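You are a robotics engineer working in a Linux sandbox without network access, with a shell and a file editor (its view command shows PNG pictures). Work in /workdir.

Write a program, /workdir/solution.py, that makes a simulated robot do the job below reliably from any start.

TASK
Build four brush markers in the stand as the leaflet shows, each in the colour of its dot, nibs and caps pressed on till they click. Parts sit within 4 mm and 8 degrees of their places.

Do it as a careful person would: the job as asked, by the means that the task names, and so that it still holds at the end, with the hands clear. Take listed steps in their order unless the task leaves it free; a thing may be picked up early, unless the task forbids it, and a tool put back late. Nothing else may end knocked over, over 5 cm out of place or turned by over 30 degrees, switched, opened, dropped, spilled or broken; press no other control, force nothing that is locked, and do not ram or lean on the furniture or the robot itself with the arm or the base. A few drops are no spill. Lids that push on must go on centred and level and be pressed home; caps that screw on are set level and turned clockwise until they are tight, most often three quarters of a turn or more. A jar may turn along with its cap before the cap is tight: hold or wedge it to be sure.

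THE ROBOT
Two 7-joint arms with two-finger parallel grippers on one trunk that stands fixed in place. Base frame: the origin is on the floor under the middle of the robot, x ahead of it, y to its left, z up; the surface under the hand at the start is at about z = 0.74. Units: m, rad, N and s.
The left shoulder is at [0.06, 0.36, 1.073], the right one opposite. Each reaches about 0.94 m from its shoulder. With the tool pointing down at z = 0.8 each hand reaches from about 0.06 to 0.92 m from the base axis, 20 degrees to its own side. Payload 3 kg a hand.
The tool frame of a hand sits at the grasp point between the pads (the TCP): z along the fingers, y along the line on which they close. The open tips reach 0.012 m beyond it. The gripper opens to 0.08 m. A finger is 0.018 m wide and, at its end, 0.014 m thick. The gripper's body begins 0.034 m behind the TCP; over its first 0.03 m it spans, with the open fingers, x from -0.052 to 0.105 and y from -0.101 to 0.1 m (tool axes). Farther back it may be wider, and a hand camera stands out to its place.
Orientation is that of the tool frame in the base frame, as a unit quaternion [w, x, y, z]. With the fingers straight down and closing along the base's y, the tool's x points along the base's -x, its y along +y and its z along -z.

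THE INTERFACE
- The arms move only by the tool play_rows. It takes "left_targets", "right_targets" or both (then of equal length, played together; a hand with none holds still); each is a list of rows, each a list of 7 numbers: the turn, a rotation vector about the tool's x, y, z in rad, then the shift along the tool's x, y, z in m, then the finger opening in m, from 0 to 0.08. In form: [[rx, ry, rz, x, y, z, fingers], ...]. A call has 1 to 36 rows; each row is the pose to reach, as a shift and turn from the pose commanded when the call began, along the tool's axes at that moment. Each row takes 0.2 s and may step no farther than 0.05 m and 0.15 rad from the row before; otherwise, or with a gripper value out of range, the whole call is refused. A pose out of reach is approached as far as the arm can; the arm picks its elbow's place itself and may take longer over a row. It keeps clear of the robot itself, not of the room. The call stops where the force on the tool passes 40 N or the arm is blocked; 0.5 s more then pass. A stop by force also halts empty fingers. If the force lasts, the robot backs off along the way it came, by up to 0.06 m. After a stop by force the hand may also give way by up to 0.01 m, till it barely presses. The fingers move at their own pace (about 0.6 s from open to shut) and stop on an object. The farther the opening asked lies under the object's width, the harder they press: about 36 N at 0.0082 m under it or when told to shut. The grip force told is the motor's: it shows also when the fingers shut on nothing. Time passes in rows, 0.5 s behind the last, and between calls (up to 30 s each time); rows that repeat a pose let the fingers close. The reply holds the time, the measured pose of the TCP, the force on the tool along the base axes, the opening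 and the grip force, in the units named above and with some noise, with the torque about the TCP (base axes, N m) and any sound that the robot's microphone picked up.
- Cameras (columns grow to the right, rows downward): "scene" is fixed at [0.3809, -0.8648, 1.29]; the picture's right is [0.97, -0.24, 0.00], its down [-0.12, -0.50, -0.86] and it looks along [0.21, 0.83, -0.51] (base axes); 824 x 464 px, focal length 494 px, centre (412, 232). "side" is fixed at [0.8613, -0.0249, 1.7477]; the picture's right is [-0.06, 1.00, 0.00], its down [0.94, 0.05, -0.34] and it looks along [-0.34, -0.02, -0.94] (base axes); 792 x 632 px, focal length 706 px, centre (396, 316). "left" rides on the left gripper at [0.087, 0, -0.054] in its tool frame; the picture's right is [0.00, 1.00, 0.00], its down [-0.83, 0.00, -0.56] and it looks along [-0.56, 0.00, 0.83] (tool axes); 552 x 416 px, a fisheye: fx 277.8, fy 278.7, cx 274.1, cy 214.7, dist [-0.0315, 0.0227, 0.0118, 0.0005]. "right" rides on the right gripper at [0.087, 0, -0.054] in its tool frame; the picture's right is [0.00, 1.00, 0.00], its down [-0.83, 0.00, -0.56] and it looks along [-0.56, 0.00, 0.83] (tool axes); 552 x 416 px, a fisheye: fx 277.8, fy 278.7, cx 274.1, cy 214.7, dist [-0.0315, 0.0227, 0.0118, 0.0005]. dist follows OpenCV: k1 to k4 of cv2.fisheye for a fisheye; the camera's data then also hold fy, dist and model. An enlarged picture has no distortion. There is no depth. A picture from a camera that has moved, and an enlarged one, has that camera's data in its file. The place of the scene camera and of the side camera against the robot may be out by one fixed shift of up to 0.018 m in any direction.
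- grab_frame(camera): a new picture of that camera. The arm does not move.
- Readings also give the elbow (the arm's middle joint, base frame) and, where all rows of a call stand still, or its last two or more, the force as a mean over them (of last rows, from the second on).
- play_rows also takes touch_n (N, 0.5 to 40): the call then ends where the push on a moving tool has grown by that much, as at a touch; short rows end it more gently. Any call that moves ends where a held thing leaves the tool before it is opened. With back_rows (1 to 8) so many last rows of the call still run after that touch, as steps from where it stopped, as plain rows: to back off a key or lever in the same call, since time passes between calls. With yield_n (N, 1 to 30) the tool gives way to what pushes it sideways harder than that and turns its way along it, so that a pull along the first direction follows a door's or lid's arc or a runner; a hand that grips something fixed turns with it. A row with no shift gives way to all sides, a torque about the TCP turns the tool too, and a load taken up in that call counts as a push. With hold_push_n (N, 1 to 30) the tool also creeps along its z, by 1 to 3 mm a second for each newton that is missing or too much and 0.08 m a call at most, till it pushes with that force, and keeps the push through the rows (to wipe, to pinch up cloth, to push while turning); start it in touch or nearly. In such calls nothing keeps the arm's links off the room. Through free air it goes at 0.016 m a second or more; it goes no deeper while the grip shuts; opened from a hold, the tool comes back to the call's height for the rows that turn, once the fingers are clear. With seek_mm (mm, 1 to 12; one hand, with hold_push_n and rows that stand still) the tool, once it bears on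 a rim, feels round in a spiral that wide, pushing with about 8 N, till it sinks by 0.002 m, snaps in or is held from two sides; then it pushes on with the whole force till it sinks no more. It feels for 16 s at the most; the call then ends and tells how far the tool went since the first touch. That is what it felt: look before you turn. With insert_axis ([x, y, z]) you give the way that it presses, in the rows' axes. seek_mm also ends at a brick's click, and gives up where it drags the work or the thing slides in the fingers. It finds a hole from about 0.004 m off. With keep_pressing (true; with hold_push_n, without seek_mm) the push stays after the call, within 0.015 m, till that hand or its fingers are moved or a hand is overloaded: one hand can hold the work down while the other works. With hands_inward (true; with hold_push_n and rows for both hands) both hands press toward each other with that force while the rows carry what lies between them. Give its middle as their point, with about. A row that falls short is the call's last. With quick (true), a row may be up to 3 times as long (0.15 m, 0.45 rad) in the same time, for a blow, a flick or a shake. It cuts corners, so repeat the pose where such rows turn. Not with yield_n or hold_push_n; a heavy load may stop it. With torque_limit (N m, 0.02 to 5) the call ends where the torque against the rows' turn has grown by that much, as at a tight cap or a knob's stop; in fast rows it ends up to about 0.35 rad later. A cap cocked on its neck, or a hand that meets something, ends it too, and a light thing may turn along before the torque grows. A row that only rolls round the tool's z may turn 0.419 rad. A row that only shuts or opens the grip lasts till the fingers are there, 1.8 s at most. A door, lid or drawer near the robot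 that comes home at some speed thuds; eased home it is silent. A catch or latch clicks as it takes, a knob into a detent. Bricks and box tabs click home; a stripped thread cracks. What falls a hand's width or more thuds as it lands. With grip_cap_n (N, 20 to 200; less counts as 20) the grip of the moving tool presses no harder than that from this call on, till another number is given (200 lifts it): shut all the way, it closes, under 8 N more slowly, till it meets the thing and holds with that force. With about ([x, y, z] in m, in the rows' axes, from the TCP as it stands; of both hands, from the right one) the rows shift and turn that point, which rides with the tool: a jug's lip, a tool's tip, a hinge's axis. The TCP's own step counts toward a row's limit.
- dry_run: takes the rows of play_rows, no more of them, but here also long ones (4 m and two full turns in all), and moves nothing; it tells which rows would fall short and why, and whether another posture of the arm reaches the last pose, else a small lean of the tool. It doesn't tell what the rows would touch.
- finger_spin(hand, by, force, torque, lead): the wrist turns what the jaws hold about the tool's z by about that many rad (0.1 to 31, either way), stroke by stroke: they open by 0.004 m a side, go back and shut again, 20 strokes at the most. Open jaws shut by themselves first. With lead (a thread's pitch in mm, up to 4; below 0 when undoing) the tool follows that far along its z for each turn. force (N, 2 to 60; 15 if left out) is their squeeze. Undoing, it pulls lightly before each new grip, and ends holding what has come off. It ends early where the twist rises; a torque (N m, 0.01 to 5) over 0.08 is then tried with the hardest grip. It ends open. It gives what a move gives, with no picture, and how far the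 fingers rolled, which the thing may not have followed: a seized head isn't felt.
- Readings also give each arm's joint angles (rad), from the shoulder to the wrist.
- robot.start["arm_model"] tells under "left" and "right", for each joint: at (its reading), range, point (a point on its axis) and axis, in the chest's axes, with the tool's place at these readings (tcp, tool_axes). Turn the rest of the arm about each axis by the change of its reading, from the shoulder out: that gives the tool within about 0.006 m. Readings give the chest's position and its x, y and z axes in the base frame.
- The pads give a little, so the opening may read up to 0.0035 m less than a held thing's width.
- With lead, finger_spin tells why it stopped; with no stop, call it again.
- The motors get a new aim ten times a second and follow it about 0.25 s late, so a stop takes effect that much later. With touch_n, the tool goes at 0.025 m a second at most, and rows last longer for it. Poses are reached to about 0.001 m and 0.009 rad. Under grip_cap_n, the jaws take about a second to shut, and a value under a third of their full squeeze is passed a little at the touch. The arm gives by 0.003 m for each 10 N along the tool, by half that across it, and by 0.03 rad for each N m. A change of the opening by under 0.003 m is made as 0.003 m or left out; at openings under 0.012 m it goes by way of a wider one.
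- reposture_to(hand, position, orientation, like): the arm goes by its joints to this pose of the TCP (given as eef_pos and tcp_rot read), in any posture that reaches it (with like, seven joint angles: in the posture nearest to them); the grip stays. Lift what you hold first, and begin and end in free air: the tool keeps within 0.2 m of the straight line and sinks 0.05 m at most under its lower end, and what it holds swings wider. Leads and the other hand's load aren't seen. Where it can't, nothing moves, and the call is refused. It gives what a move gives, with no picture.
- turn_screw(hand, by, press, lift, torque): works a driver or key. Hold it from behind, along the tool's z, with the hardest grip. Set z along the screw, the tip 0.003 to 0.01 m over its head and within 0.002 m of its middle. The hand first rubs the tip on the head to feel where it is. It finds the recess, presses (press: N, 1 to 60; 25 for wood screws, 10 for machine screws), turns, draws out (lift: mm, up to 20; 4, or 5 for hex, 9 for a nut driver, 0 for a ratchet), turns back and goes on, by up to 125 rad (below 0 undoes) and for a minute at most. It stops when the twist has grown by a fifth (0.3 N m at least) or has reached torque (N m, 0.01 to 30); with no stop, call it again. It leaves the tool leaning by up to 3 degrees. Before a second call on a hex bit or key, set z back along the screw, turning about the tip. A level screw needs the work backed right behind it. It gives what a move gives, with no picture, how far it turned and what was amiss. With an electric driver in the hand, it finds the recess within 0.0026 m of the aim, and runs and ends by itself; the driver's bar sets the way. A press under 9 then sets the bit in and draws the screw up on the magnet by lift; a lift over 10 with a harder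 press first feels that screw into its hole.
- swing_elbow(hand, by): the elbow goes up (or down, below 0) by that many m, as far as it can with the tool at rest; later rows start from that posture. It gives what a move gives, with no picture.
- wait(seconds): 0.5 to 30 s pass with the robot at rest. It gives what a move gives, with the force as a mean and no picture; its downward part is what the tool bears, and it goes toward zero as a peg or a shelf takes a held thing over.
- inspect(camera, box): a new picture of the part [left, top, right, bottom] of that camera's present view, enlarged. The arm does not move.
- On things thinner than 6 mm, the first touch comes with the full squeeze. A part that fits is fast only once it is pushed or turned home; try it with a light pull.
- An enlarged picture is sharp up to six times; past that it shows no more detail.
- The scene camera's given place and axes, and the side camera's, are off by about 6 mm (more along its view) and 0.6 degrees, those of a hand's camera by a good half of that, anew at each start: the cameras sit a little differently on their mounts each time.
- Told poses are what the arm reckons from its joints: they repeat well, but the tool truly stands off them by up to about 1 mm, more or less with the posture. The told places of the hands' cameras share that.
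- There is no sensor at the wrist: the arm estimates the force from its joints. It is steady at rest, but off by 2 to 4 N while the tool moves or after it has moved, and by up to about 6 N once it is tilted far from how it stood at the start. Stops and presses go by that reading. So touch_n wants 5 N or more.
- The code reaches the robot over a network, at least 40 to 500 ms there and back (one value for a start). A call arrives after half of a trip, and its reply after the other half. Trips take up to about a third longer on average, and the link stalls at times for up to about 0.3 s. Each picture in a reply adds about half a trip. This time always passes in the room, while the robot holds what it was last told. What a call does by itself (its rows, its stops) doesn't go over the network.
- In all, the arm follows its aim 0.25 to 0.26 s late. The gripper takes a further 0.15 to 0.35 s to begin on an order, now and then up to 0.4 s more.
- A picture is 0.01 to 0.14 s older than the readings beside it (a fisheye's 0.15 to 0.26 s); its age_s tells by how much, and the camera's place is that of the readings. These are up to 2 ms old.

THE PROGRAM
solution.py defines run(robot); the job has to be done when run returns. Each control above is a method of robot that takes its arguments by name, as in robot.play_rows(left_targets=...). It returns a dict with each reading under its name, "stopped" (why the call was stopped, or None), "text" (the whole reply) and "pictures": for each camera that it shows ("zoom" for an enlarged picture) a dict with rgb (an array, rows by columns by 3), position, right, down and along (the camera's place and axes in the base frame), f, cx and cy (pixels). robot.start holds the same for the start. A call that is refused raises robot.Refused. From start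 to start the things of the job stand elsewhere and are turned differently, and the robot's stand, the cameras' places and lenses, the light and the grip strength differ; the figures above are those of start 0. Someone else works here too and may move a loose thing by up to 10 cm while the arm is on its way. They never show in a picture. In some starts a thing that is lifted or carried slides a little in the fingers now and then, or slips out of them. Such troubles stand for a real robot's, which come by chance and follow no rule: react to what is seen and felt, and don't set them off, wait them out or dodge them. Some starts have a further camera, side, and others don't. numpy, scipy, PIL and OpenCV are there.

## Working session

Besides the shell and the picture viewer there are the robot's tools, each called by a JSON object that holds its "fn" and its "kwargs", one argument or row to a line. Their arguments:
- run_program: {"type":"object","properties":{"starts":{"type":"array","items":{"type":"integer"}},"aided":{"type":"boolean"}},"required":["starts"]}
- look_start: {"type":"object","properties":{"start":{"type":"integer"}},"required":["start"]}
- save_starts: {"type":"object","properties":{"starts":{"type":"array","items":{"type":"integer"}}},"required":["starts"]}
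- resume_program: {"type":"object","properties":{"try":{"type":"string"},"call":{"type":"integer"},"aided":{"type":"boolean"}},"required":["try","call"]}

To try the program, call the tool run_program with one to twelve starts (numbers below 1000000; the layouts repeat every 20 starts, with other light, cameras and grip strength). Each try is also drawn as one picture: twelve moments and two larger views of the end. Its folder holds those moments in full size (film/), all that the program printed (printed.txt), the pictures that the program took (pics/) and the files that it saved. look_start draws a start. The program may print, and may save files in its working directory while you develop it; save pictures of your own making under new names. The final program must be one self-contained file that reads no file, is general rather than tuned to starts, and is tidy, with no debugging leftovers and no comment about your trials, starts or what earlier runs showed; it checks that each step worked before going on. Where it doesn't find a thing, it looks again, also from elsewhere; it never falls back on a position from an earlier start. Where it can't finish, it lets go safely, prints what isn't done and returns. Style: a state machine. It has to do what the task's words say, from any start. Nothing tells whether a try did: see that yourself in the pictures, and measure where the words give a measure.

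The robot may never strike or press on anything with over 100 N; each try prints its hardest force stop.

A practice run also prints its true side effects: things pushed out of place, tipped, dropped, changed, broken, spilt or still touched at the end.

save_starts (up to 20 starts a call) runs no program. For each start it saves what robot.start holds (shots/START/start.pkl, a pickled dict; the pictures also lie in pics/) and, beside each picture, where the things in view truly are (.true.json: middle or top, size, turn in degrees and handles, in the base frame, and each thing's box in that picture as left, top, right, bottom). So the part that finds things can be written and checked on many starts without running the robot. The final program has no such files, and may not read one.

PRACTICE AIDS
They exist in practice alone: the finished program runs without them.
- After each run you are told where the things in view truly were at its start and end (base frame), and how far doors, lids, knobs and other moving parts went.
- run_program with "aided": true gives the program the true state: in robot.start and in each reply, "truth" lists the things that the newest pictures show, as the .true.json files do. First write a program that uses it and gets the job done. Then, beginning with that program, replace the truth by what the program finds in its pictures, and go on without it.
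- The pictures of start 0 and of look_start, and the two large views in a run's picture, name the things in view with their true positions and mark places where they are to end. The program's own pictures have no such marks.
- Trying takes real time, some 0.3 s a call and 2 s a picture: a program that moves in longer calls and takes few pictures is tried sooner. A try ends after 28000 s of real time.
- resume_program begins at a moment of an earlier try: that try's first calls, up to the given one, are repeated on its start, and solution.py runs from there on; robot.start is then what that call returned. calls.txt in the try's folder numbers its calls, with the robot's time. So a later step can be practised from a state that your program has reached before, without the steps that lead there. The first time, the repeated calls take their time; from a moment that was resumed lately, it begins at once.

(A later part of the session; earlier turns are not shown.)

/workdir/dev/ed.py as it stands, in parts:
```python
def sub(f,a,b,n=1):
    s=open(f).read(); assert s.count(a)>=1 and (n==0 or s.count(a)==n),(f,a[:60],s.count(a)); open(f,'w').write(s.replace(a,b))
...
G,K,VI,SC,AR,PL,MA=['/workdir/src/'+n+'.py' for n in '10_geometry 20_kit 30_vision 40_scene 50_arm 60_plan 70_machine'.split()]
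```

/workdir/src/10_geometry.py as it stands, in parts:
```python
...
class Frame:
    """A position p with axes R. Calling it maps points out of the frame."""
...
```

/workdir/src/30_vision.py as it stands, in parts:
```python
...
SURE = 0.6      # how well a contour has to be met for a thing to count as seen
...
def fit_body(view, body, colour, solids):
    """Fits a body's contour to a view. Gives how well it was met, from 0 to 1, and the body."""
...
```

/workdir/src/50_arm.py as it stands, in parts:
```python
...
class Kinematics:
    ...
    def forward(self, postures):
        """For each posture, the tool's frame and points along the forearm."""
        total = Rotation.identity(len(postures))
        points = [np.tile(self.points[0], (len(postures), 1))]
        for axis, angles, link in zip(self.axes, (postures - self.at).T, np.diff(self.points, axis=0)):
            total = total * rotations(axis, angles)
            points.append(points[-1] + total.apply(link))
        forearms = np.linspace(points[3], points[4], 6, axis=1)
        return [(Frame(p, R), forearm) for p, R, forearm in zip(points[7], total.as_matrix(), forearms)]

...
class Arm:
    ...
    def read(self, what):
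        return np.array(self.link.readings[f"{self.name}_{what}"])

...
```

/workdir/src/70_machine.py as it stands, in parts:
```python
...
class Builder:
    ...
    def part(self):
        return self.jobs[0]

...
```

```bash
cd /workdir; cat src/70_machine.py
```

```text
# -------------------------------------------------------- the state machine

PATIENCE = 10                   # setbacks with one part before its marker is given up
NUDGES = np.array(either_way(1.2, 2.4)) * MM

# Sights of the workplace: the middle in the stand's frame, distance, radius and slant.
Sight = namedtuple("Sight", "middle distance radius slant")
SURVEY = [Sight((0.05, 0.273, 0.01), 0.22, 0.13, 58)] + [
    Sight((x, y, BOARD_TOP), 0.32, 0.17, 5)
    for y, xs in ((0.28, (-0.12, 0.1)), (0.04, (0.1, -0.13)), (-0.2, (-0.13, 0.1)), (-0.43, (0.1, -0.13)))
    for x in xs]


class Builder:
    """Each state does one step, checks it, and returns the state that comes next."""

    def __init__(self, robot):
        self.link = Link(robot)
        self.arms = [Arm(self.link, name) for name in ("right", "left")]
        self.arm = None             # the arm at work; the other one is parked
        self.scene = Scene()
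        self.jobs = None            # the parts that are still to be mounted, in their order
        self.held = None            # the part in the fingers, in the tool's frame
        self.move = None            # the move that has been planned for it
        self.last_seen = None
        self.clicked = False
        self.setbacks = self.misses = self.detours = 0
        self.complaints = []

    def run(self):
        state = self.find_stand
        while state:
            try:
                state = state()
            except Setback as setback:
                state = self.recover(setback)

    @property
    def part(self):
        return self.jobs[0]

    # Moving and looking

    def arms_for(self, point):
        return sorted(self.arms, key=lambda arm: norm(point - arm.shoulder) - 0.1 * (arm is self.arm))

    def park(self, arm):
        outward = np.sign(arm.shoulder[1])
        pose = Frame(arm.shoulder + [0.27, 0.2 * outward, 0.04], hand_axes(20 * outward, 0))
        if norm(arm.pose.p - pose.p) > 0.01:
            arm.travel(pose, arm.posture(pose), self.scene.solids())

    def use(self, arm):
        self.park(self.arms[arm is self.arms[0]])
        self.arm = arm

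    def go_over(self, move, rise):
        self.arm.travel(move.pose.shifted(rise * Z), move.posture, self.scene.solids(), self.held)

    def look(self, arms, point, distance, radius, slant, swing=0, subject=None):
        """A picture of a point from about that slant and swing, with the subject in plain view."""
        solids = self.scene.solids()
        slants = sorted(range(5, 66, 10), key=lambda other: abs(other - slant))
        for arm, yaw, slant in product(arms, swing + np.array(either_way(35, 70)), slants):
            yaw = yaw + 0.5 * arm.bearing(point)
            eye = point - distance * direction(yaw, slant - 90)
            R = hand_axes(yaw, 0.8 * slant - 18)
            pose = Frame(eye - R @ arm.mount.p, R)
            if subject and not self.scene.in_the_open(subject, eye):
                continue
            posture = arm.posture(pose)
            if posture is not None and arm.is_clear(pose, WIDE_OPEN, solids, 0.015):
                self.use(arm)
                arm.travel(pose, posture, solids, self.held)
                return arm.photograph(point, radius)
        return None

    def view_sight(self, sight, slant=0, swing=0):
        point = self.scene.stand(sight.middle)
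        view = self.look(self.arms_for(point), point, sight.distance, sight.radius,
                         sight.slant + slant, swing)
        return self.scene.update(view) if view else {}

    def view_stand(self, arm, distance, slant, swing):
        """A view of the stand with the stand as it shows there, or None."""
        scene = self.scene
        view = self.look([arm], scene.stand.p, distance, 0.64 * distance, slant, swing)
        if not view:
            return None
        _, guess = spot_stand(view, scene.stand, (0.17, 0.25), either_way(*range(3, 19, 3)))
        markers = [scene.seat(part).moved(guess * scene.stand.inverse()) for part in scene.mounted]
        stand, support = fit_stand(view, guess, markers)
        return (view, stand) if support > SURE else None

    def measure_held(self, view):
        """The held part as the view shows it, whether or not it has slid in the fingers."""
        expected = self.held.moved(view.tool)
        solids = self.scene.solids()
        support, body = fit_body(view, expected, self.part.colour, solids)
        if support < 0.8 or body.apart(expected) > 1.5 * MM:
            slid = [self.held.shifted(slide * MM * self.held.axis).moved(view.tool * Frame(R=turn(Y, tip)))
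                    for slide in either_way(6, 12, 20) for tip in either_way(8, 20)]
            support, body = best_fit(view, slid, self.part.colour, solids)
            support, body = fit_body(view, body, self.part.colour, solids)
        if support < SURE:
            return None
        self.held = body.moved(view.tool.inverse())
        return body

    def measure_seat(self, view, solids):
        """The part's seat as the view shows the hole or the barrel under it, or None."""
        scene, part = self.scene, self.part
        if part.shape is BARREL:
            stand, support = fit_stand(view, scene.stand, [*scene.bodies().values(), *solids])
            seat = scene.seat(part).moved(stand * scene.stand.inverse())
        else:
            base = Part(BARREL, part.colour)
            support, barrel = fit_body(view, scene.seat(base), part.colour, scene.solids(base) + solids)
            shift = barrel.at(BARREL.length) - scene.seat(base).at(BARREL.length)
            seat = scene.seat(part).shifted(shift)
        return seat if support > SURE else None

    def sink(self, pose):
        """Lowers the hand gently to a pose. Gives how far over it something was touched."""
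        arm = self.arm
        if not arm.glide(pose, pace=3 * MM, touch_n=TOUCH):
            return 0.0
        if self.held and arm.read("opening") < 4 * MM:
            raise Setback("it slipped out of the fingers")
        arm.move(arm.pose.shifted(MM * Z))
        return arm.pose.p[2] - pose.p[2]

    def let_go(self, opening):
        self.last_seen = self.held.moved(self.arm.pose).middle
        self.held = None
        self.arm.set_fingers(opening)
        self.arm.move(self.arm.pose.shifted((HOVER + 5 * MM) * Z), pace=0.012)

    # Getting ready

    def find_stand(self):
        for arm, x, z in product(self.arms, (0.6, 0.45, 0.75), (0.796, 0.766, 0.826)):
            plane = Frame([x, 0.15 * arm.shoulder[1], z])
            if view := self.look([arm], plane.p, 0.45, 0.33, 5):
                _, guess = spot_stand(view, plane, (0.33, 0.4), range(-45, 46, 3))
                stand, support = fit_stand(view, guess)
                if support > SURE:
                    self.scene.stand = stand
                    return self.calibrate
        raise Setback("the stand wasn't found")

    def calibrate(self):
        for arm in self.arms:
            sightings = [self.view_stand(arm, 0.22, slant, swing)
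                         for slant, swing in ((45, 0), (20, -60), (5, 0), (20, 60))]
            sightings = [sighting for sighting in sightings if sighting]
            if len(sightings) < 3:
                raise Setback(f"the {arm.name} camera doesn't show the stand well")
            views, stands = zip(*sightings)
            self.scene.stand, arm.correction = calibrate(views, stands)
            self.scene.dots = read_dots(views, stands)
        return self.survey

    def survey(self):
        scene = self.scene
        point = scene.stand([0.22, 0, TABLE_TOP])
        for slant in (25, 45):
            if not scene.leaflet and (view := self.look(self.arms_for(point), point, 0.45, 0.4, slant)):
                correlation, edge = spot_leaflet(view, scene.stand)
                scene.leaflet = edge if correlation > 0.5 else None
        for sight in SURVEY:
            self.view_sight(sight)
        self.jobs = [Part(shape, colour) for shape in SHAPES for colour in scene.dots]
        return self.next_part

    # Fetching a part

    def next_part(self):
        self.setbacks = self.misses = self.detours = 0
        self.last_seen, self.clicked = None, False
        return self.locate if self.jobs else self.finish

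    def locate(self):
        scene, part = self.scene, self.part
        if part not in scene.loose:
            return self.search
        body = scene.loose[part]
        self.last_seen = body.middle
        view = self.look(self.arms_for(body.middle), body.middle, 0.22, 0.085,
                         55 if body.upright else 15, either_way(35)[self.setbacks % 3], part)
        if not view or part not in scene.update(view):
            scene.loose.pop(part, None)
            raise Setback("it wasn't where it had been seen")
        return self.approach

    def search(self):
        sights = SURVEY
        if self.last_seen is not None:
            spot = self.scene.stand.local(self.last_seen) * [1, 1, 0] + BOARD_TOP * Z
            sights = [Sight(spot, 0.3, 0.16, 5), Sight(spot + 0.04 * Z, 0.26, 0.13, 50),
                      *sorted(SURVEY, key=lambda sight: norm(sight.middle - spot))]
        for (slant, swing), sight in product(((0, 0), (30, 45), (30, -45)), sights):
            if self.part in self.view_sight(sight, slant, swing):
                return self.locate
        return self.give_up("it wasn't found")

    def approach(self):
        scene, part = self.scene, self.part
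        body = scene.loose[part]
        if scene.on_seat(part) and (self.clicked or not part.shape.clicks):
            return self.tick_off
        arms = self.arms_for(body.middle)
        plan = plan_grasp(arms, scene, part, 0.6)
        if not plan and (shove := plan_shove(arms, scene, part)):
            return lambda: self.shove(*shove)
        plan = plan or plan_grasp(arms, scene, part, 0)
        if not plan:
            raise Setback("no hand can get at it")
        arm, held, move = plan
        self.use(arm)
        arm.set_fingers(move.opening)
        self.go_over(move, HOVER)
        arm.move(arm.pose)
        view = arm.photograph(body.middle, 0.06)
        if part not in scene.update(view):
            raise Setback("it was gone when the hand got there")
        planned, body = held.moved(move.pose), scene.loose[part]
        if body.axis @ planned.axis < 0 and part.shape.reversible:
            body = body.turned(across(body.axis)[0], 180)
        pose = planned.motion_to(body) * move.pose
        if body.apart(planned) > 6 * MM or not arm.is_clear(pose, move.opening, scene.solids(), -1.5 * MM):
            raise Setback("things lay differently when the hand got there")
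        self.move = move._replace(pose=pose)
        return lambda: self.grasp(held)

    def shove(self, arm, move, way):
        self.count_detour()
        self.use(arm)
        arm.set_fingers(0)
        self.go_over(move, HOVER)
        if self.sink(move.pose) < 4 * MM:
            arm.glide(arm.pose.shifted(way), pace=2 * MM, touch_n=TOUCH)
            self.scene.loose[self.part] = self.scene.loose[self.part].shifted(way)
        arm.move(arm.pose.shifted(HOVER * Z - 2 * MM * unit(way)), pace=0.012)
        return self.locate

    def grasp(self, held):
        arm, scene, part = self.arm, self.scene, self.part
        seated = scene.on_seat(part)
        if self.sink(self.move.pose) > 3.5 * MM:
            arm.move(self.move.pose.shifted(HOVER * Z))
            raise Setback("the fingers met something on the way down")
        arm.set_fingers(0)
        self.held = held
        if abs(arm.read("opening") + MM - 2 * part.shape.radius) > 2.5 * MM:
            self.let_go(self.move.opening)
            raise Setback("the fingers didn't close on it")
        del scene.loose[part]
        if seated:
            return self.press
        arm.move(arm.pose.shifted(HOVER * Z), pace=0.008)
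        return self.carry

    def lay_down(self):
        arm = self.arm
        plan = laying(arm, self.arms_for(arm.pose.p), self.scene, self.part, self.held)
        if not plan:
            raise Setback("there is no place to lay it down")
        body, move = plan
        self.go_over(move, HOVER)
        self.sink(move.pose)
        self.scene.loose[self.part] = body
        self.let_go(move.opening)
        self.count_detour()
        return self.locate

    # Mounting it

    def carry(self):
        shape = self.part.shape
        self.move = mounting(self.arm, self.scene, self.part, self.held)
        if not self.move:
            return self.lay_down
        self.drop = self.held.moved(self.move.pose).foot[2] - self.scene.seat(self.part).foot[2]
        self.go_over(self.move, shape.stroke + HOVER - self.drop)
        return self.align

    def align(self):
        arm, shape = self.arm, self.part.shape
        nudge = NUDGES[self.misses % len(NUDGES)] * square_to(Z, arm.pose.R[:, 2])
        arm.move(arm.pose)
        for _ in range(4):
            top, bottom = self.held.moved(arm.pose).at(shape.length), self.scene.hole(self.part)
            view = arm.photograph((top + bottom) / 2, norm(top - bottom) / 2 + 0.03 * (shape is BARREL))
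            before = self.held
            body = self.measure_held(view)
            if not body:
                return self.lay_down
            if self.held.apart(before) > 3 * MM:
                self.count_detour()
                return self.carry
            seat = self.measure_seat(view, [body])
            if not seat:
                return self.refind_stand
            ready = seat.shifted((shape.stroke + 4 * MM) * Z + nudge)
            arm.move(body.motion_to(ready) * arm.pose, pace=0.008, rest=2)
            if shape is BARREL or body.apart(ready) < 2 * MM:
                return self.insert
        raise Setback("it couldn't be lined up")

    def refind_stand(self):
        for slant, swing in ((5, 0), (25, 40), (25, -40)):
            if sighting := self.view_stand(self.arm, 0.34, slant, swing):
                self.scene.stand = sighting[1]
                break
        raise Setback("its seat wasn't where it had been seen")

    def insert(self):
        arm, shape = self.arm, self.part.shape
        ready, clicks = arm.pose, self.link.clicks
        short = self.sink(ready.shifted((self.drop - shape.stroke - 4 * MM) * Z))
        self.clicked = self.link.clicks > clicks
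        if short > 5 * MM and not self.clicked:
            self.misses += 1
            arm.move(ready.shifted(HOVER / 2 * Z), pace=0.008)
            raise Setback("it didn't go in")
        return self.press if shape.clicks and not self.clicked else self.release

    def press(self):
        arm = self.arm
        resting, clicks = arm.pose, self.link.clicks
        for depth in steps(3 * MM, 18 * MM, 1.5 * MM):
            stopped = arm.glide(resting.shifted(-depth * Z), pace=MM)
            self.clicked = self.link.clicks > clicks
            if self.clicked or stopped:
                break
        arm.glide(resting.shifted(-MM * Z), pace=4 * MM)
        return self.release

    def release(self):
        self.scene.loose[self.part] = self.scene.seat(self.part)
        self.let_go(self.move.opening)
        return self.check

    def check(self):
        scene, part = self.scene, self.part
        view = self.arm.photograph(scene.hole(part) + 0.045 * Z, 0.055)
        support, body = fit_body(view, scene.seat(part), part.colour, scene.solids(part))
        if support > SURE:
            scene.loose[part] = body
        if support < SURE or not scene.on_seat(part):
            raise Setback("it doesn't sit in its place")
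        if part.shape.clicks and not self.clicked:
            raise Setback("it didn't click")
        return self.tick_off

    def tick_off(self):
        del self.scene.loose[self.part]
        self.scene.mounted.add(self.jobs.pop(0))
        return self.next_part

    # Trouble, and the end

    def count_detour(self):
        self.detours += 1
        if self.detours > PATIENCE:
            raise Setback("it couldn't be got into a good grip")

    def recover(self, setback):
        self.setbacks += 1
        if self.jobs is None:
            self.complaints = [str(setback)] * (self.setbacks > 2)
            return self.finish if self.complaints else self.find_stand
        if self.held and self.arm.read("opening") < 4 * MM:
            self.last_seen, self.held = self.arm.pose.p, None
        if self.setbacks > PATIENCE + 2 * bool(self.held):
            return self.give_up(setback)
        if self.held:
            return self.lay_down if self.setbacks >= PATIENCE else self.carry
        return self.locate

    def give_up(self, reason):
        """Leaves out the rest of this part's marker."""
        shape, colour = self.part
        self.complaints.append(f"the {colour} {shape.name}: {reason}")
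        self.jobs = [part for part in self.jobs if part.colour != colour]
        return self.set_down if self.held else self.next_part

    def set_down(self):
        """Lowers the held part on the spot till it touches, and lets it go."""
        with suppress(Setback):
            self.sink(self.arm.pose.shifted(-0.3 * Z))
        with suppress(Setback):
            self.let_go(2 * self.held.shape.radius + GAPS[-1])
        return self.next_part

    def finish(self):
        for arm in self.arms:
            try:
                self.park(arm)
            except Setback as setback:
                self.complaints.append(str(setback))
        for colour in COLOURS:
            missing = [shape.name for shape in SHAPES if Part(shape, colour) not in self.scene.mounted]
            print(f"Not done: the {colour} marker lacks its {', '.join(missing)}." if missing
                  else f"The {colour} marker is built.")
        for complaint in self.complaints:
            print(f"Trouble: {complaint}.")


def run(robot):
    Builder(robot).run()
```

```bash
cd /workdir; cat dev/wrap.py dev/build.sh dev/ed.py dev/lib.py dev/p1.py
```

```text
# ---- dev wrapper
import pickle as _pk, time as _tm, traceback as _tb
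_LOG=[]; _REC=[]; _B=[None]
def _log(*a):
    b=_B[0]; _LOG.append(f"{b.link.readings['clock']:6.1f} #{len(_REC):<3} "+' '.join(map(str,a)))
def _mm(v): return np.round(np.asarray(v)*1e3,1).tolist()
def _true(part):
    for c,a,r in _REC[::-1][:3]:
        for t in (r.get('truth') or []) if isinstance(r,dict) else []:
            if part.colour in t['name'] and part.shape.name in t['name']: return t
class _Rec:
    def __init__(s,robot): s.r=robot; s.start=robot.start; s.Refused=robot.Refused
    def __getattr__(s,n):
        def f(**k):
            try: r=getattr(s.r,n)(**k)
            except s.Refused as e: _REC.append((n,k,str(e))); raise
            d={x:v for x,v in r.items() if x!='pictures'}
            if n=='inspect': d['pictures']={c:{**p,'rgb':cv2.imencode('.png',p['rgb'])[1]} for c,p in r['pictures'].items()}
            _REC.append((n,k,d))
            if r.get('stopped') or r.get('heard'):
                b=_B[0]; _log('   ',n,'stopped:',str(r.get('stopped'))[:90],'heard:',r.get('heard'),'F',r.get(b.arm.name+'_contact_force') if b.arm else '')
            return r
        return f
def _trace(cls,name,fmt):
    f=getattr(cls,name)
    def g(self,*a,**k):
        r=f(self,*a,**k); _log('   ',fmt(self,a,r)); return r
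    setattr(cls,name,g)
def _state(name):
    f=getattr(Builder,name)
    def g(self,*a):
        _log(name.upper(),(f'{self.part.colour} {self.part.shape.name}' if self.jobs and name in('next_part','recover') else ''),a[0] if name in('recover','give_up') else '')
        return f(self,*a)
    setattr(Builder,name,g)
for _n in 'find_stand calibrate survey next_part locate search approach shove grasp lay_down carry align refind_stand insert press release check recover give_up set_down finish review'.split():
    if hasattr(Builder,_n): _state(_n)
_S=[0]; _fb=fit_body; _fs=fit_stand; _bf=best_fit; _BF=[]
def fit_body(*a,**k): r=_fb(*a,**k); _S[0]=round(float(r[0]),2); return r
def fit_stand(*a): r=_fs(*a); _S[0]=round(float(r[1]),2); return r
def best_fit(*a):
    r=_bf(*a)
    if r[1] is not None and r[0]>.4: _BF.append(f'{a[2][:2]}.{r[1].shape.name[:3]}{r[0]*100:.0f}')
    return r
def _vs(part,b):
    t=_true(part); return '' if not t or b is None else f"vs truth {_mm(b.middle-t['centre'])} {degrees_between(b.axis,Z)-t['tilt']:.0f}deg"
def _upd(s,a,r):
    b=_B[0]; o=' '.join(_BF); _BF.clear(); return f"{b.arm.name[0]} saw {o} "+(_vs(b.part,r.get(b.part)) if b.jobs else '')
def _tilt(h): return f'tilt {np.degrees(np.arctan2(-h.axis[0],-h.axis[2])):.1f} st {-h.foot@h.axis*1e3:.1f} bite {bite_on(h)*1e3:.1f} y {h.middle[1]*1e3:.1f}'
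_trace(Scene,'update',_upd)
_trace(Builder,'view_stand',lambda s,a,r:f"stand {_S[0]} {r and _mm(r[1].p)}")
_trace(Builder,'measure_held',lambda s,a,r:f"held {_S[0]} {_tilt(s.held)} {_vs(s.part,r)}")
_trace(Builder,'measure_seat',lambda s,a,r:f"seat {_S[0]} {r and _mm(r.foot-s.scene.seat(s.part).foot)} held-seat {r and _mm(a[1][0].foot-r.foot-s.part.shape.stroke*Z)}")
_trace(Builder,'grasp',lambda s,a,r:f"{s.arm.name} got {_tilt(s.held)} open {s.arm.read('opening')} q {s.arm.read('joint angles').round(1).tolist()}")
_trace(Builder,'sink',lambda s,a,r:f"sink short {r*1e3:.1f} F {s.arm.read('contact_force').tolist()}")
_trace(Scene,'on_seat',lambda s,a,r:f"on_seat {r} {_S[0]} {_mm(s.loose[a[0]].middle-s.seat(a[0]).middle)}")
_trace(Arm,'route',lambda s,a,r:f"route {s.name[0]} up {r[0]:.2f} down {r[2]:.2f} dq {abs(r[1][-1]-r[1][0]).max():.1f}")
def run(robot):
    b=_B[0]=Builder(_Rec(robot)); t=_tm.time()
    try: b.run()
    except BaseException: _log(_tb.format_exc())
    _log(f'END real {_tm.time()-t:.0f} cpu {_tm.process_time():.0f}')
    if type(robot).__name__!='Replay':
        open('log.txt','w').write('\n'.join(_LOG)+'\n'); _pk.dump((robot.start,_REC),open('rec.pkl','wb'))
#!/bin/sh
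# build.sh [dev]: concatenates src into solution.py
cd /workdir; cat src/*.py > solution.py; [ "$1" = dev ] && cat dev/wrap.py $2 >> solution.py; python3 -c "import ast;ast.parse(open('solution.py').read())"; wc -l solution.py
def sub(f,a,b,n=1):
    s=open(f).read(); assert s.count(a)>=1 and (n==0 or s.count(a)==n),(f,a[:60],s.count(a)); open(f,'w').write(s.replace(a,b))
def span(f,a,b,new):
    s=open(f).read(); i=s.index(a); j=s.index(b,i+1) if b else len(s); open(f,'w').write(s[:i]+new+s[j:])
G,K,VI,SC,AR,PL,MA=['/workdir/src/'+n+'.py' for n in '10_geometry 20_kit 30_vision 40_scene 50_arm 60_plan 70_machine'.split()]
import glob,pickle,time,sys,json,os
for _f in sorted(glob.glob('/workdir/src/*.py')): exec(compile(open(_f).read(),_f,'exec'))
np.set_printoptions(precision=4,suppress=True,linewidth=170)
def L(run,tag): return pickle.load(open(f'{run}/{tag}.pkl','rb'))
def truth(run): return {t['name']:t for t in pickle.load(open(f'{run}/start.pkl','rb'))['truth']}
def true_origin(run): return np.array(truth(run)['yellow ink cartridge']['centre'])-[.7,.281,.8]+[.648,-.08,.796]
def tile(ims,cols,path='out/a.jpg',h=None):
    if h: ims=[cv2.resize(np.clip(i,0,255).astype(np.uint8),(int(i.shape[1]*h/i.shape[0]),h),interpolation=cv2.INTER_AREA) for i in ims]
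    rows=[np.hstack(ims[i:i+cols]) for i in range(0,len(ims),cols)]; W=max(r.shape[1] for r in rows)
    cv2.imwrite(path,np.clip(np.vstack([np.pad(r,((0,0),(0,W-r.shape[1]),(0,0))) for r in rows]),0,255).astype(np.uint8)[...,::-1])
def cal(run,h): return [Frame(*f) for f in pickle.load(open('out/cal.pkl','rb'))[run,h]]
def V(run,tag,h=None):
    h=h or ('left' if 'left' in tag or tag in('rack','holder') else 'right')
    return View(L(run,tag)[0],cal(run,h)[1])

def draw(view,bodies,im=None,solids=(),col=(0,255,0),k=1):
    im=cv2.resize(np.clip(view.rgb,0,255).astype(np.uint8),None,fx=k,fy=k) if im is None else im
    for b in bodies:
        p=b.contour(view.camera.p)[0]; p=p[view.shows(p,[b,*solids])]
        for u in view.project(p): cv2.circle(im,tuple(np.round(((u+.5)*k-.5)*16).astype(int).tolist()),12,col,-1,cv2.LINE_AA,4)
    return im
def drawbox(view,boxes,im=None,k=1,col=(0,255,0)):
    im=cv2.resize(np.clip(view.rgb,0,255).astype(np.uint8),None,fx=k,fy=k,interpolation=cv2.INTER_CUBIC) if im is None else im
    for b in boxes:
        c=b.frame(np.array(list(product((-1,1),repeat=3)))*b.half)
        if view.camera.local(c)[:,2].min()<.01: continue
        u=np.round(((view.project(c)+.5)*k-.5)*16).astype(int)
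        for i in range(8):
            for j in (1,2,4):
                if not i&j: cv2.line(im,tuple(u[i].tolist()),tuple(u[i|j].tolist()),col,1,cv2.LINE_AA,4)
    return im
def shot(s): return pickle.load(open(f'shots/{s}/start.pkl','rb'))
def shot_truth(s):
    T={}
    for f in glob.glob(f'shots/{s}/pics/*.true.json')+glob.glob(f'shots/{s+20}/pics/*.true.json')+glob.glob(f'shots/{s+40}/pics/*.true.json'):
        for t in json.load(open(f))['things']: T[t['name']]=t
    return T
def shot_origin(s): return np.array(shot_truth(s)['yellow ink cartridge']['centre'])-[.7,.281,.8]+[.648,-.08,.796]
exec(open('dev/lib.py').read())
class FakeRobot:
    class Refused(Exception): pass
    def __init__(s,st): s.start=st
def true_body(sh,t,sign):
    ax=Z if t['tilt']==0 else direction(t['yaw']+sign*90,90-t['tilt'])
    return Body.around(sh,np.array(t['centre']),ax)
def setup(s):
    st=shot(s); link=Link(FakeRobot(st)); arms=[Arm(link,n) for n in('left','right')]
    sc=Scene(); sc.stand=Frame(shot_origin(s)); sc.dots=('purple','teal','yellow','pink'); sc.spare_slots=[SLOTS[2]]
    q,sc.leaflet=spot_leaflet(View(st['pictures']['side']),sc.stand)
    for n,t in shot_truth(s).items():
        c,_,k=n.split(); sh=[x for x in SHAPES if x.name==k][0]; b=true_body(sh,t,-1 if sh is BARREL else 1)
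        sc.loose[Part(sh,c)]=sc.settled(b,b.middle+.1*Z)
    return arms,sc,q
def trial(arms,sc,p):
    b=sc.loose[p]; arms=sorted(arms,key=lambda a:norm(a.shoulder-b.middle)); t=time.time(); tag=''
    pl=plan_grasp(arms,sc,p,.6)
    if not pl:
        if sv:=plan_shove(arms,sc,p): return f'SHOVE{norm(sv[2])*1e3:.0f}@{degrees_between(sv[2],b.axis):.0f}({time.time()-t:.0f}s)'
        pl=plan_grasp(arms,sc,p,0); tag='WEAK'
        if not pl: return f'FAIL({time.time()-t:.0f}s)'
    arm,held,mv=pl; m=mounting(arm,sc,p,held)
    tilt=np.degrees(np.arctan2(-held.axis[0],-held.axis[2])); spin=np.degrees(np.arcsin(mv.pose.R[2,1]))
    return tag+arm.name[0]+(f"{spin:.0f}" if abs(spin)>1 else '')+('' if m else '*')
if __name__=='__main__':
  for s in map(int,sys.argv[1:]):
    arms,sc,q=setup(s); out=[]; t0=time.time()
    for sh in SHAPES:
        for c in sc.dots:
            p=Part(sh,c); b=sc.loose[p]; t=time.time()
            if sh in (NIB,CAP):
                o=[trial(arms,sc,p)]
                if abs(b.axis[2])<.01: sc.loose[p]=b.turned(Z,180); o.append(trial(arms,sc,p))
                out.append(','.join(o))
            del sc.loose[p]; sc.mounted.add(p)
        out.append('|')
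    l=sc.stand.inverse()*sc.leaflet; print(s,' '.join(out),f'{time.time()-t0:.0f}s leaf {q:.2f}',l.p[:2].round(2),np.degrees(l.rotvec()[2]).round())
```

View /workdir/start0/pics/000_side.png

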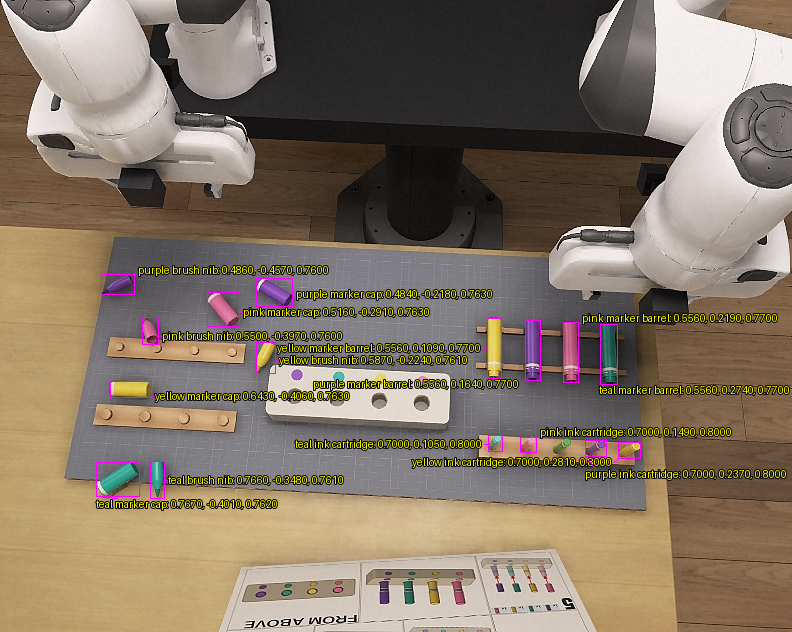

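```bash
cd /workdir; cat > /tmp/e.py <<'E'
exec(open('dev/ed.py').read())
sub(MA,"""        self.last_seen = None
        self.clicked = False""","""        self.drop = 0.0             # how high over its seat that move lets it go
        self.last_seen = None
        self.clicked = False""")
sub(MA,"""            support, body = fit_body(view, body, self.part.colour, solids)
        if support < SURE:""","""            support, body = fit_body(view, body or expected, self.part.colour, solids)
        if support < SURE:""")
E
python3 /tmp/e.py; dev/build.sh dev; ls runs
```

```text
1680 solution.py
002_start0
003_start0
004_start0
005_start0
007_start14
007_start5
007_start6
007_start9
```

{"fn": "run_program", "kwargs": {
  "starts": [11],
  "aided": true
}}

```text
start 11: the program ran to its end; ended at 6 s after 7 calls; force stops 0; side effects: none; picture: runs/008_start11/film.png
truly, at the start (base frame, m): pink marker barrel middle [0.506, 0.218, 0.77], turned 90.0 degrees; pink ink cartridge middle [0.65, 0.149, 0.8], turned 90.0 degrees; yellow marker barrel middle [0.506, 0.108, 0.77], turned 90.0 degrees; yellow ink cartridge middle [0.65, 0.281, 0.8], turned 90.0 degrees; teal marker barrel middle [0.506, 0.273, 0.77], turned 90.0 degrees; teal ink cartridge middle [0.65, 0.105, 0.8], turned 90.0 degrees; purple marker barrel middle [0.506, 0.163, 0.77], turned 90.0 degrees; purple ink cartridge middle [0.65, 0.237, 0.8], turned 90.0 degrees; pink brush nib middle [0.745, -0.269, 0.748], turned -49.0 degrees; pink marker cap middle [0.438, -0.459, 0.762], turned 7.0 degrees; yellow brush nib middle [0.665, -0.329, 0.76], turned -47.0 degrees; yellow marker cap middle [0.711, -0.444, 0.762], turned -103.0 degrees; teal brush nib middle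 [0.423, -0.214, 0.76], turned 40.0 degrees; teal marker cap middle [0.709, -0.051, 0.762], turned -121.0 degrees; purple brush nib middle [0.468, -0.345, 0.761], turned -130.0 degrees; purple marker cap middle [0.643, -0.414, 0.767], turned 31.0 degrees
truly, at the end (base frame, m): pink marker barrel middle [0.506, 0.218, 0.77], turned 90.0 degrees; pink ink cartridge middle [0.65, 0.149, 0.8], turned 90.0 degrees; yellow marker barrel middle [0.506, 0.108, 0.77], turned 90.0 degrees; yellow ink cartridge middle [0.65, 0.281, 0.8], turned 90.0 degrees; teal marker barrel middle [0.506, 0.273, 0.77], turned 90.0 degrees; teal ink cartridge middle [0.65, 0.105, 0.8], turned 90.0 degrees; purple marker barrel middle [0.506, 0.163, 0.77], turned 90.0 degrees; purple ink cartridge middle [0.65, 0.237, 0.8], turned 90.0 degrees; pink brush nib middle [0.745, -0.269, 0.748], turned -49.0 degrees; pink marker cap middle [0.438, -0.459, 0.762], turned 7.0 degrees; yellow brush nib middle [0.665, -0.329, 0.76], turned -47.0 degrees; yellow marker cap middle [0.711, -0.444, 0.762], turned -103.0 degrees; teal brush nib middle [0.423, -0.214, 0.76], turned 40.0 degrees; teal marker cap middle [0.709, -0.051, 0.762], turned -121.0 degrees; purple brush nib middle [0.468, -0.345, 0.761], turned -130.0 degrees; purple marker cap middle [0.643, -0.414, 0.767], turned 31.0 degrees
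Not done: the pink marker lacks its barrel, cartridge, nib, cap.
Not done: the yellow marker lacks its barrel, cartridge, nib, cap.
Not done: the teal marker lacks its barrel, cartridge, nib, cap.
Not done: the purple marker lacks its barrel, cartridge, nib, cap.
Trouble: reposture_to was refused (it found no way there; nothing moved).
Trouble: reposture_to was refused (it found no way there; nothing moved).
Trouble: reposture_to was refused (it found no way there; nothing moved).
```

```bash
cd /workdir; cat runs/008_start11/log.txt; python3 - <<'E'
import pickle,numpy as np
st,rec=pickle.load(open('runs/008_start11/rec.pkl','rb'))
for k in st:
    if 'left' in k or 'right' in k: print(k,st[k])
for c,a,r in rec:
    print(c,{k:np.round(v,3).tolist() if not isinstance(v,str) else v for k,v in a.items()}, r if isinstance(r,str) else r['text'][:200])
print(st['arm_model']['left'])
E
```

```text
   0.0 #0   FIND_STAND  
   0.0 #0       route l up 0.12 down 0.09 dq 0.9
   1.9 #2   RECOVER  reposture_to was refused (it found no way there; nothing moved)
   1.9 #2   FIND_STAND  
   1.9 #2       route l up 0.00 down 0.09 dq 0.8
   1.9 #3   RECOVER  reposture_to was refused (it found no way there; nothing moved)
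   1.9 #3   FIND_STAND  
   1.9 #3       route l up 0.00 down 0.09 dq 0.8
   1.9 #4   RECOVER  reposture_to was refused (it found no way there; nothing moved)
   1.9 #4   FINISH  
   1.9 #4       route r up 0.18 down 0.09 dq 0.7
   5.3 #6       route l up 0.00 down 0.09 dq 0.8
   5.3 #7   END real 5 cpu 1
left_eef_pos [0.6312, 0.1912, 1.0802]
left_tcp_rot [0.0, 0.0, 1.0, 0.0]
left_contact_force [0.0, 0.0, 0.0]
left_ft_torque [0.0, 0.0, 0.0]
left_opening 0.0802
left_gripper_force 0.1
left_joint angles [0.197, 0.138, 0.094, 1.869, -0.014, 1.134, 0.297]
left_elbow [0.1809, 0.3279, 1.3749]
right_eef_pos [0.5971, -0.3559, 1.0342]
right_tcp_rot [0.0, -0.001, 1.0, 0.0]
right_contact_force [0.0, 0.0, 0.0]
right_ft_torque [0.0, 0.0, 0.0]
right_opening 0.0802
right_gripper_force 0.1
right_joint angles [0.028, 0.009, -0.021, 2.159, 0.0, 0.976, 0.005]
right_elbow [0.145, -0.359, 1.3881]
play_rows {'left_targets': [[0.0, 0.0, 0.0, 0.0, 0.0, -0.04, 0.08], [0.0, 0.0, 0.0, 0.0, 0.0, -0.072, 0.08], [0.0, 0.0, 0.0, 0.0, 0.0, -0.097, 0.08], [0.0, 0.0, 0.0, 0.0, 0.0, -0.113, 0.08], [0.0, 0.0, 0.0, 0.0, 0.0, -0.12, 0.08]]} clock: 1.9
left_eef_pos: [0.6312, 0.1906, 1.2006]
left_tcp_rot: [0.0, 0.0, 1.0, 0.0]
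left_contact_force: [-0.9, 1.7, 0.2]
left_ft_torque: [-0.26, -0.18, -0.04]
left_opening: 0.0802
left_gripper_force:
reposture_to {'hand': 'left', 'position': [0.33, 0.56, 1.203], 'like': [-0.598, -0.707, -0.028, 2.379, -0.019, 1.469, -0.269], 'orientation': [0.985, 0.0, -0.0, 0.174]} it found no way there; nothing moved
reposture_to {'hand': 'left', 'position': [0.33, 0.56, 1.203], 'like': [-0.598, -0.707, -0.028, 2.379, -0.019, 1.469, -0.269], 'orientation': [0.985, 0.0, -0.0, 0.174]} it found no way there; nothing moved
reposture_to {'hand': 'left', 'position': [0.33, 0.56, 1.203], 'like': [-0.598, -0.707, -0.028, 2.379, -0.019, 1.469, -0.269], 'orientation': [0.985, 0.0, -0.0, 0.174]} it found no way there; nothing moved
play_rows {'right_targets': [[0.0, 0.0, 0.0, 0.0, 0.0, -0.038, 0.08], [0.0, 0.0, 0.0, 0.0, 0.0, -0.073, 0.08], [0.0, 0.0, 0.0, 0.0, 0.0, -0.103, 0.08], [0.0, 0.0, 0.0, 0.0, 0.0, -0.128, 0.08], [0.0, 0.0, 0.0, 0.0, 0.0, -0.149, 0.08], [0.0, 0.0, 0.0, 0.0, 0.0, -0.165, 0.08], [0.0, 0.0, 0.0, 0.0, 0.0, -0.176, 0.08], [0.0, 0.0, 0.0, 0.0, 0.0, -0.18, 0.08]]} clock: 5.3
left_eef_pos: [0.6313, 0.1906, 1.2003]
left_tcp_rot: [0.0, 0.0, 1.0, 0.0]
left_contact_force: [0.4, 2.1, 1.4]
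left_ft_torque: [-0.29, 0.0, -0.01]
left_opening: 0.0802
left_gripper_force: 0.
reposture_to {'hand': 'right', 'position': [0.33, -0.56, 1.203], 'like': [-0.598, -0.707, -0.028, 2.379, -0.018, 1.469, -0.269], 'orientation': [0.985, 0.0, -0.0, -0.174]} it found no way there; nothing moved
reposture_to {'hand': 'left', 'position': [0.33, 0.56, 1.203], 'like': [-0.598, -0.707, -0.028, 2.379, -0.019, 1.469, -0.269], 'orientation': [0.985, 0.0, -0.0, 0.174]} it found no way there; nothing moved
{'at': [0.19722, 0.13718, 0.0946, 1.87012, -0.01414, 1.13534, 0.29723], 'range': [[-2.86234, 2.86234], [-1.72788, 1.72788], [-2.86234, 2.86234], [0.10472, 3.03687], [-2.86234, 2.86234], [-0.57596, 3.12414], [-3.64774, 2.07694]], 'point': [[0.06, 0.36, 0.0], [0.06, 0.36, 0.0], [0.1024, 0.3515, 0.313], [0.1806, 0.3279, 0.3018], [0.5471, 0.217, 0.2145], [0.5471, 0.217, 0.2145], [0.6312, 0.1912, 0.1074]], 'axis': [[0.0, 0.0, -1.0], [0.196, 0.9806, 0.0], [-0.1341, 0.0268, -0.9906], [0.2869, 0.9579, -0.0129], [-0.8668, 0.2654, 0.4222], [0.2926, 0.9562, -0.0002], [0.0004, 0.0001, 1.0]], 'slides': [False, False, False, False, False, False, False], 'tcp': [0.6312, 0.1912, 0.0074], 'tool_axes': [[-1.0, -0.0002, 0.0004], [-0.0002, 1.0, -0.0001], [-0.0004, -0.0001, -1.0]]}
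```

```bash
cd /workdir; cat > /tmp/e.py <<'E'
exec(open('dev/ed.py').read())
sub(AR,"""        return [(Frame(p, R), forearm) for p, R, forearm in zip(points[7], total.as_matrix(), forearms)]""",
"""        return list(zip(map(Frame, points[7], (total * self.tool).as_matrix()), forearms))""")
E
python3 /tmp/e.py; dev/build.sh dev
```

```text
1680 solution.py
```

{"fn": "run_program", "kwargs": {
  "starts": [11],
  "aided": true
}}

```text
start 11: the program ran to its end; ended at 1151 s after 666 calls; force stops 0; side effects: none; picture: runs/009_start11/film.png
truly, at the start (base frame, m): pink marker barrel middle [0.506, 0.218, 0.77], turned 90.0 degrees; pink ink cartridge middle [0.65, 0.149, 0.8], turned 90.0 degrees; yellow marker barrel middle [0.506, 0.108, 0.77], turned 90.0 degrees; yellow ink cartridge middle [0.65, 0.281, 0.8], turned 90.0 degrees; teal marker barrel middle [0.506, 0.273, 0.77], turned 90.0 degrees; teal ink cartridge middle [0.65, 0.105, 0.8], turned 90.0 degrees; purple marker barrel middle [0.506, 0.163, 0.77], turned 90.0 degrees; purple ink cartridge middle [0.65, 0.237, 0.8], turned 90.0 degrees; pink brush nib middle [0.745, -0.269, 0.748], turned -49.0 degrees; pink marker cap middle [0.438, -0.459, 0.762], turned 7.0 degrees; yellow brush nib middle [0.665, -0.329, 0.76], turned -47.0 degrees; yellow marker cap middle [0.711, -0.444, 0.762], turned -103.0 degrees; teal brush nib middle [0.423, -0.214, 0.76], turned 40.0 degrees; teal marker cap middle [0.709, -0.051, 0.762], turned -121.0 degrees; purple brush nib middle [0.468, -0.345, 0.761], turned -130.0 degrees; purple marker cap middle [0.643, -0.414, 0.767], turned 31.0 degrees
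truly, at the end (base frame, m): pink marker barrel middle [0.598, 0.007, 0.803], turned 103.0 degrees; pink ink cartridge middle [0.599, 0.007, 0.816], turned 96.0 degrees; yellow marker barrel middle [0.597, -0.052, 0.803], turned 102.0 degrees; yellow ink cartridge middle [0.597, -0.052, 0.816], turned 92.0 degrees; teal marker barrel middle [0.598, -0.109, 0.803], turned 102.0 degrees; teal ink cartridge middle [0.598, -0.109, 0.816], turned 95.0 degrees; purple marker barrel middle [0.598, -0.167, 0.803], turned 102.0 degrees; purple ink cartridge middle [0.599, -0.168, 0.816], turned 93.0 degrees; pink brush nib middle [0.598, 0.007, 0.862], turned 75.0 degrees; pink marker cap middle [0.598, 0.007, 0.864], turned -165.0 degrees; yellow brush nib middle [0.597, -0.052, 0.862], turned 164.0 degrees; yellow marker cap middle [0.597, -0.052, 0.864], turned -165.0 degrees; teal brush nib middle [0.446, -0.201, 0.76], turned 90.0 degrees; teal marker cap middle [0.709, -0.051, 0.762], turned -121.0 degrees; purple brush nib middle [0.451, -0.279, 0.76], turned 14.0 degrees; purple marker cap middle [0.643, -0.414, 0.767], turned 31.0 degrees
The pink marker is built.
The yellow marker is built.
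Not done: the teal marker lacks its nib, cap.
Not done: the purple marker lacks its nib, cap.
Trouble: the purple nib: things lay differently when the hand got there.
Trouble: the teal nib: things lay differently when the hand got there.
```

```bash
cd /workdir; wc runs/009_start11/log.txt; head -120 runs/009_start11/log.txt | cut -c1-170
```

```text
  791  6678 38502 runs/009_start11/log.txt
   0.0 #0   FIND_STAND  
   0.0 #0       route l up 0.00 down 0.00 dq 0.8
   2.5 #1       route r up 0.00 down 0.00 dq 1.1
   5.3 #3       route r up 0.00 down 0.00 dq 0.1
   7.1 #5   CALIBRATE  
   7.1 #5       route r up 0.00 down 0.00 dq 1.4
  10.8 #7       stand 0.97 [598.3, -75.6, 792.6]
  10.8 #7       route r up 0.00 down 0.00 dq 0.6
  13.2 #9       stand 0.92 [599.8, -77.1, 792.0]
  13.2 #9       route r up 0.00 down 0.00 dq 0.9
  16.0 #11      stand 0.88 [596.5, -75.8, 792.3]
  16.0 #11      route r up 0.00 down 0.00 dq 0.9
  18.7 #13      stand 0.92 [594.3, -78.2, 791.9]
  18.7 #13      route r up 0.00 down 0.00 dq 1.1
  22.0 #14      route l up 0.00 down 0.00 dq 1.3
  26.4 #17      stand 0.96 [592.8, -77.0, 796.1]
  26.4 #17      route l up 0.00 down 0.00 dq 1.2
  29.7 #19      stand 0.9 [597.5, -74.8, 798.1]
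  29.7 #19      route l up 0.00 down 0.00 dq 0.9
  32.4 #21      stand 0.87 [593.5, -77.7, 799.2]
  32.4 #21      route l up 0.00 down 0.00 dq 1.0
  35.1 #23      stand 0.85 [593.4, -82.5, 798.8]
  35.1 #23  SURVEY  
  35.1 #23      route l up 0.00 down 0.00 dq 0.9
  37.8 #25      route l up 0.00 down 0.00 dq 1.1
  41.1 #27      l saw pi.car88 ye.car85 te.car74 pu.car81 
  41.1 #27      route l up 0.00 down 0.00 dq 1.1
  44.5 #29      l saw pi.bar87 pi.nib44 ye.car66 ye.bar82 te.bar75 pu.car65 pu.bar73 
  44.5 #29      route l up 0.00 down 0.00 dq 1.0
  49.6 #31      l saw  
  49.6 #31      route l up 0.00 down 0.00 dq 0.2
  52.1 #33      l saw pi.nib57 te.cap91 
  52.1 #33      route l up 0.00 down 0.00 dq 0.7
  55.9 #35      l saw ye.bar79 te.nib77 
  55.9 #35      route l up 0.00 down 0.00 dq 1.3
  62.3 #37      route r up 0.00 down 0.00 dq 0.7
  65.1 #39      r saw pi.cap84 ye.nib75 te.nib72 pu.cap72 pu.nib85 
  65.1 #39      route r up 0.00 down 0.00 dq 1.0
  71.0 #41      r saw pi.nib61 ye.cap95 ye.nib94 pu.cap87 
  71.0 #41      route r up 0.00 down 0.00 dq 0.3
  75.3 #43      r saw ye.cap96 ye.nib86 pu.cap88 
  75.3 #43      route r up 0.00 down 0.00 dq 1.2
  79.7 #45      r saw pi.cap95 ye.nib89 ye.cap44 pu.cap91 pu.nib85 
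  79.7 #45  NEXT_PART purple barrel 
  79.7 #45  LOCATE  
  79.7 #45      route r up 0.00 down 0.00 dq 0.9
  84.7 #46      route l up 0.00 down 0.00 dq 1.0
  88.0 #48      l saw pi.bar90 ye.bar86 pu.bar88 vs truth [-0.3, 0.6, -0.3] 0deg
  88.0 #48  APPROACH  
  88.0 #48      on_seat False 0.27 [-91.9, 330.5, -33.2]
  92.4 #49      route l up 0.00 down 0.00 dq 0.5
  95.2 #52      l saw pi.cap53 ye.cap42 pu.bar91 vs truth [-0.8, 0.4, -0.3] 0deg
  95.2 #52  GRASP  
  95.2 #52      on_seat False 0.28 [-92.4, 330.3, -33.2]
 100.5 #53      sink short 0.0 F [0.6, 0.6, 5.1]
 104.2 #55      left got tilt 50.0 st 50.0 bite 12.0 y 0.0 open 0.0186 q [0.4, 0.6, -0.1, 1.9, 0.3, 1.3, 0.2]
 104.2 #55  CARRY  
 104.2 #55      route l up 0.06 down 0.12 dq 1.3
 112.5 #59  ALIGN  
 113.5 #61      held 0.78 tilt 49.3 st 49.7 bite 11.9 y 0.0 vs truth [0.5, 0.4, -0.1] 1deg
 113.5 #61      seat 0.95 [0.3, 0.4, -0.1] held-seat [1.1, 0.3, 41.0]
 117.2 #62  INSERT  
 119.9 #63      sink short 0.0 F [-1.4, 2.2, -0.7]
 119.9 #63  RELEASE  
 123.4 #65  CHECK  
 123.4 #66      on_seat True 0.9 [0.7, -0.3, -0.6]
 123.4 #66  NEXT_PART teal barrel 
 123.4 #66  LOCATE  
 123.4 #66      route l up 0.06 down 0.00 dq 1.1
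 129.2 #70      l saw pu.bar77 pi.bar87 te.bar86 vs truth [-0.7, 1.0, -0.3] 0deg
 129.2 #70  APPROACH  
 129.2 #70      on_seat False 0.28 [-92.4, 382.8, -33.2]
 132.7 #71      route l up 0.00 down 0.00 dq 0.5
 135.5 #74      l saw pi.cap48 te.bar91 vs truth [-0.8, 0.5, -0.3] 0deg
 135.5 #74  GRASP  
 135.5 #74      on_seat False 0.28 [-92.4, 382.3, -33.2]
 140.4 #75      sink short 0.0 F [1.7, -0.1, 2.8]
 144.2 #77      left got tilt 50.0 st 50.0 bite 12.0 y 0.0 open 0.0186 q [0.3, 0.6, -0.2, 2.0, 0.2, 1.3, 0.0]
 144.2 #77  CARRY  
 144.2 #77      route l up 0.03 down 0.18 dq 1.5
 152.9 #80  ALIGN  
 153.8 #82      held 0.77 tilt 49.6 st 49.5 bite 12.1 y 0.3 vs truth [-0.3, 0.0, 0.1] 0deg
 153.8 #82      seat 0.98 [0.1, 0.1, -0.4] held-seat [0.1, -0.0, 40.5]
 157.8 #83  INSERT  
 160.5 #84      sink short 0.0 F [-0.8, 3.2, 0.1]
 160.5 #84  RELEASE  
 164.0 #86  CHECK  
 164.0 #87      on_seat True 0.89 [1.2, -0.1, -0.3]
 164.0 #87  NEXT_PART yellow barrel 
 164.0 #87  LOCATE  
 164.0 #87      route l up 0.03 down 0.00 dq 0.9
 168.9 #91      l saw te.bar76 ye.bar87 vs truth [-0.5, 0.6, -0.3] 0deg
 168.9 #91  APPROACH  
 168.9 #91      on_seat False 0.28 [-92.2, 159.5, -33.2]
 171.8 #92      route l up 0.00 down 0.00 dq 0.4
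 174.3 #95      l saw ye.bar92 vs truth [-0.8, 0.2, -0.3] 0deg
 174.3 #95  GRASP  
 174.3 #95      on_seat False 0.29 [-92.5, 159.1, -33.2]
 178.8 #96      sink short 0.0 F [0.4, 1.4, 5.0]
 182.5 #98      left got tilt 57.0 st 50.0 bite 5.5 y 0.0 open 0.0182 q [0.7, 0.6, -0.3, 1.9, 0.4, 1.3, 0.2]
 182.5 #98  CARRY  
 182.5 #98      route l up 0.06 down 0.21 dq 1.2
 192.3 #102 ALIGN  
 193.3 #104     held 0.7 tilt 56.3 st 49.8 bite 5.0 y 0.1 vs truth [-0.3, 0.6, -0.7] 1deg
 193.3 #104     seat 0.98 [-0.0, 0.5, -0.3] held-seat [1.6, 0.3, 40.7]
 197.2 #105 INSERT  
 199.9 #106     sink short 0.0 F [0.1, 1.8, -0.5]
 199.9 #106 RELEASE  
 203.2 #108 CHECK  
 203.2 #109     on_seat True 0.89 [1.4, 0.2, -0.1]
 203.2 #109 NEXT_PART pink barrel 
 203.2 #109 LOCATE  
 203.2 #109     route l up 0.03 down 0.00 dq 1.0
 208.6 #113     l saw ye.bar71 pi.bar89 vs truth [-0.9, 0.7, -0.3] 0deg
 208.6 #113 APPROACH  
 208.6 #113     on_seat False 0.28 [-92.6, 211.6, -33.2]
 211.4 #114     route l up 0.00 down 0.00 dq 0.5
 214.2 #117     l saw pi.bar93 vs truth [-0.7, 0.4, -0.3] 0deg
 214.2 #117 GRASP  
 214.2 #117     on_seat False 0.28 [-92.5, 211.2, -33.2]
```

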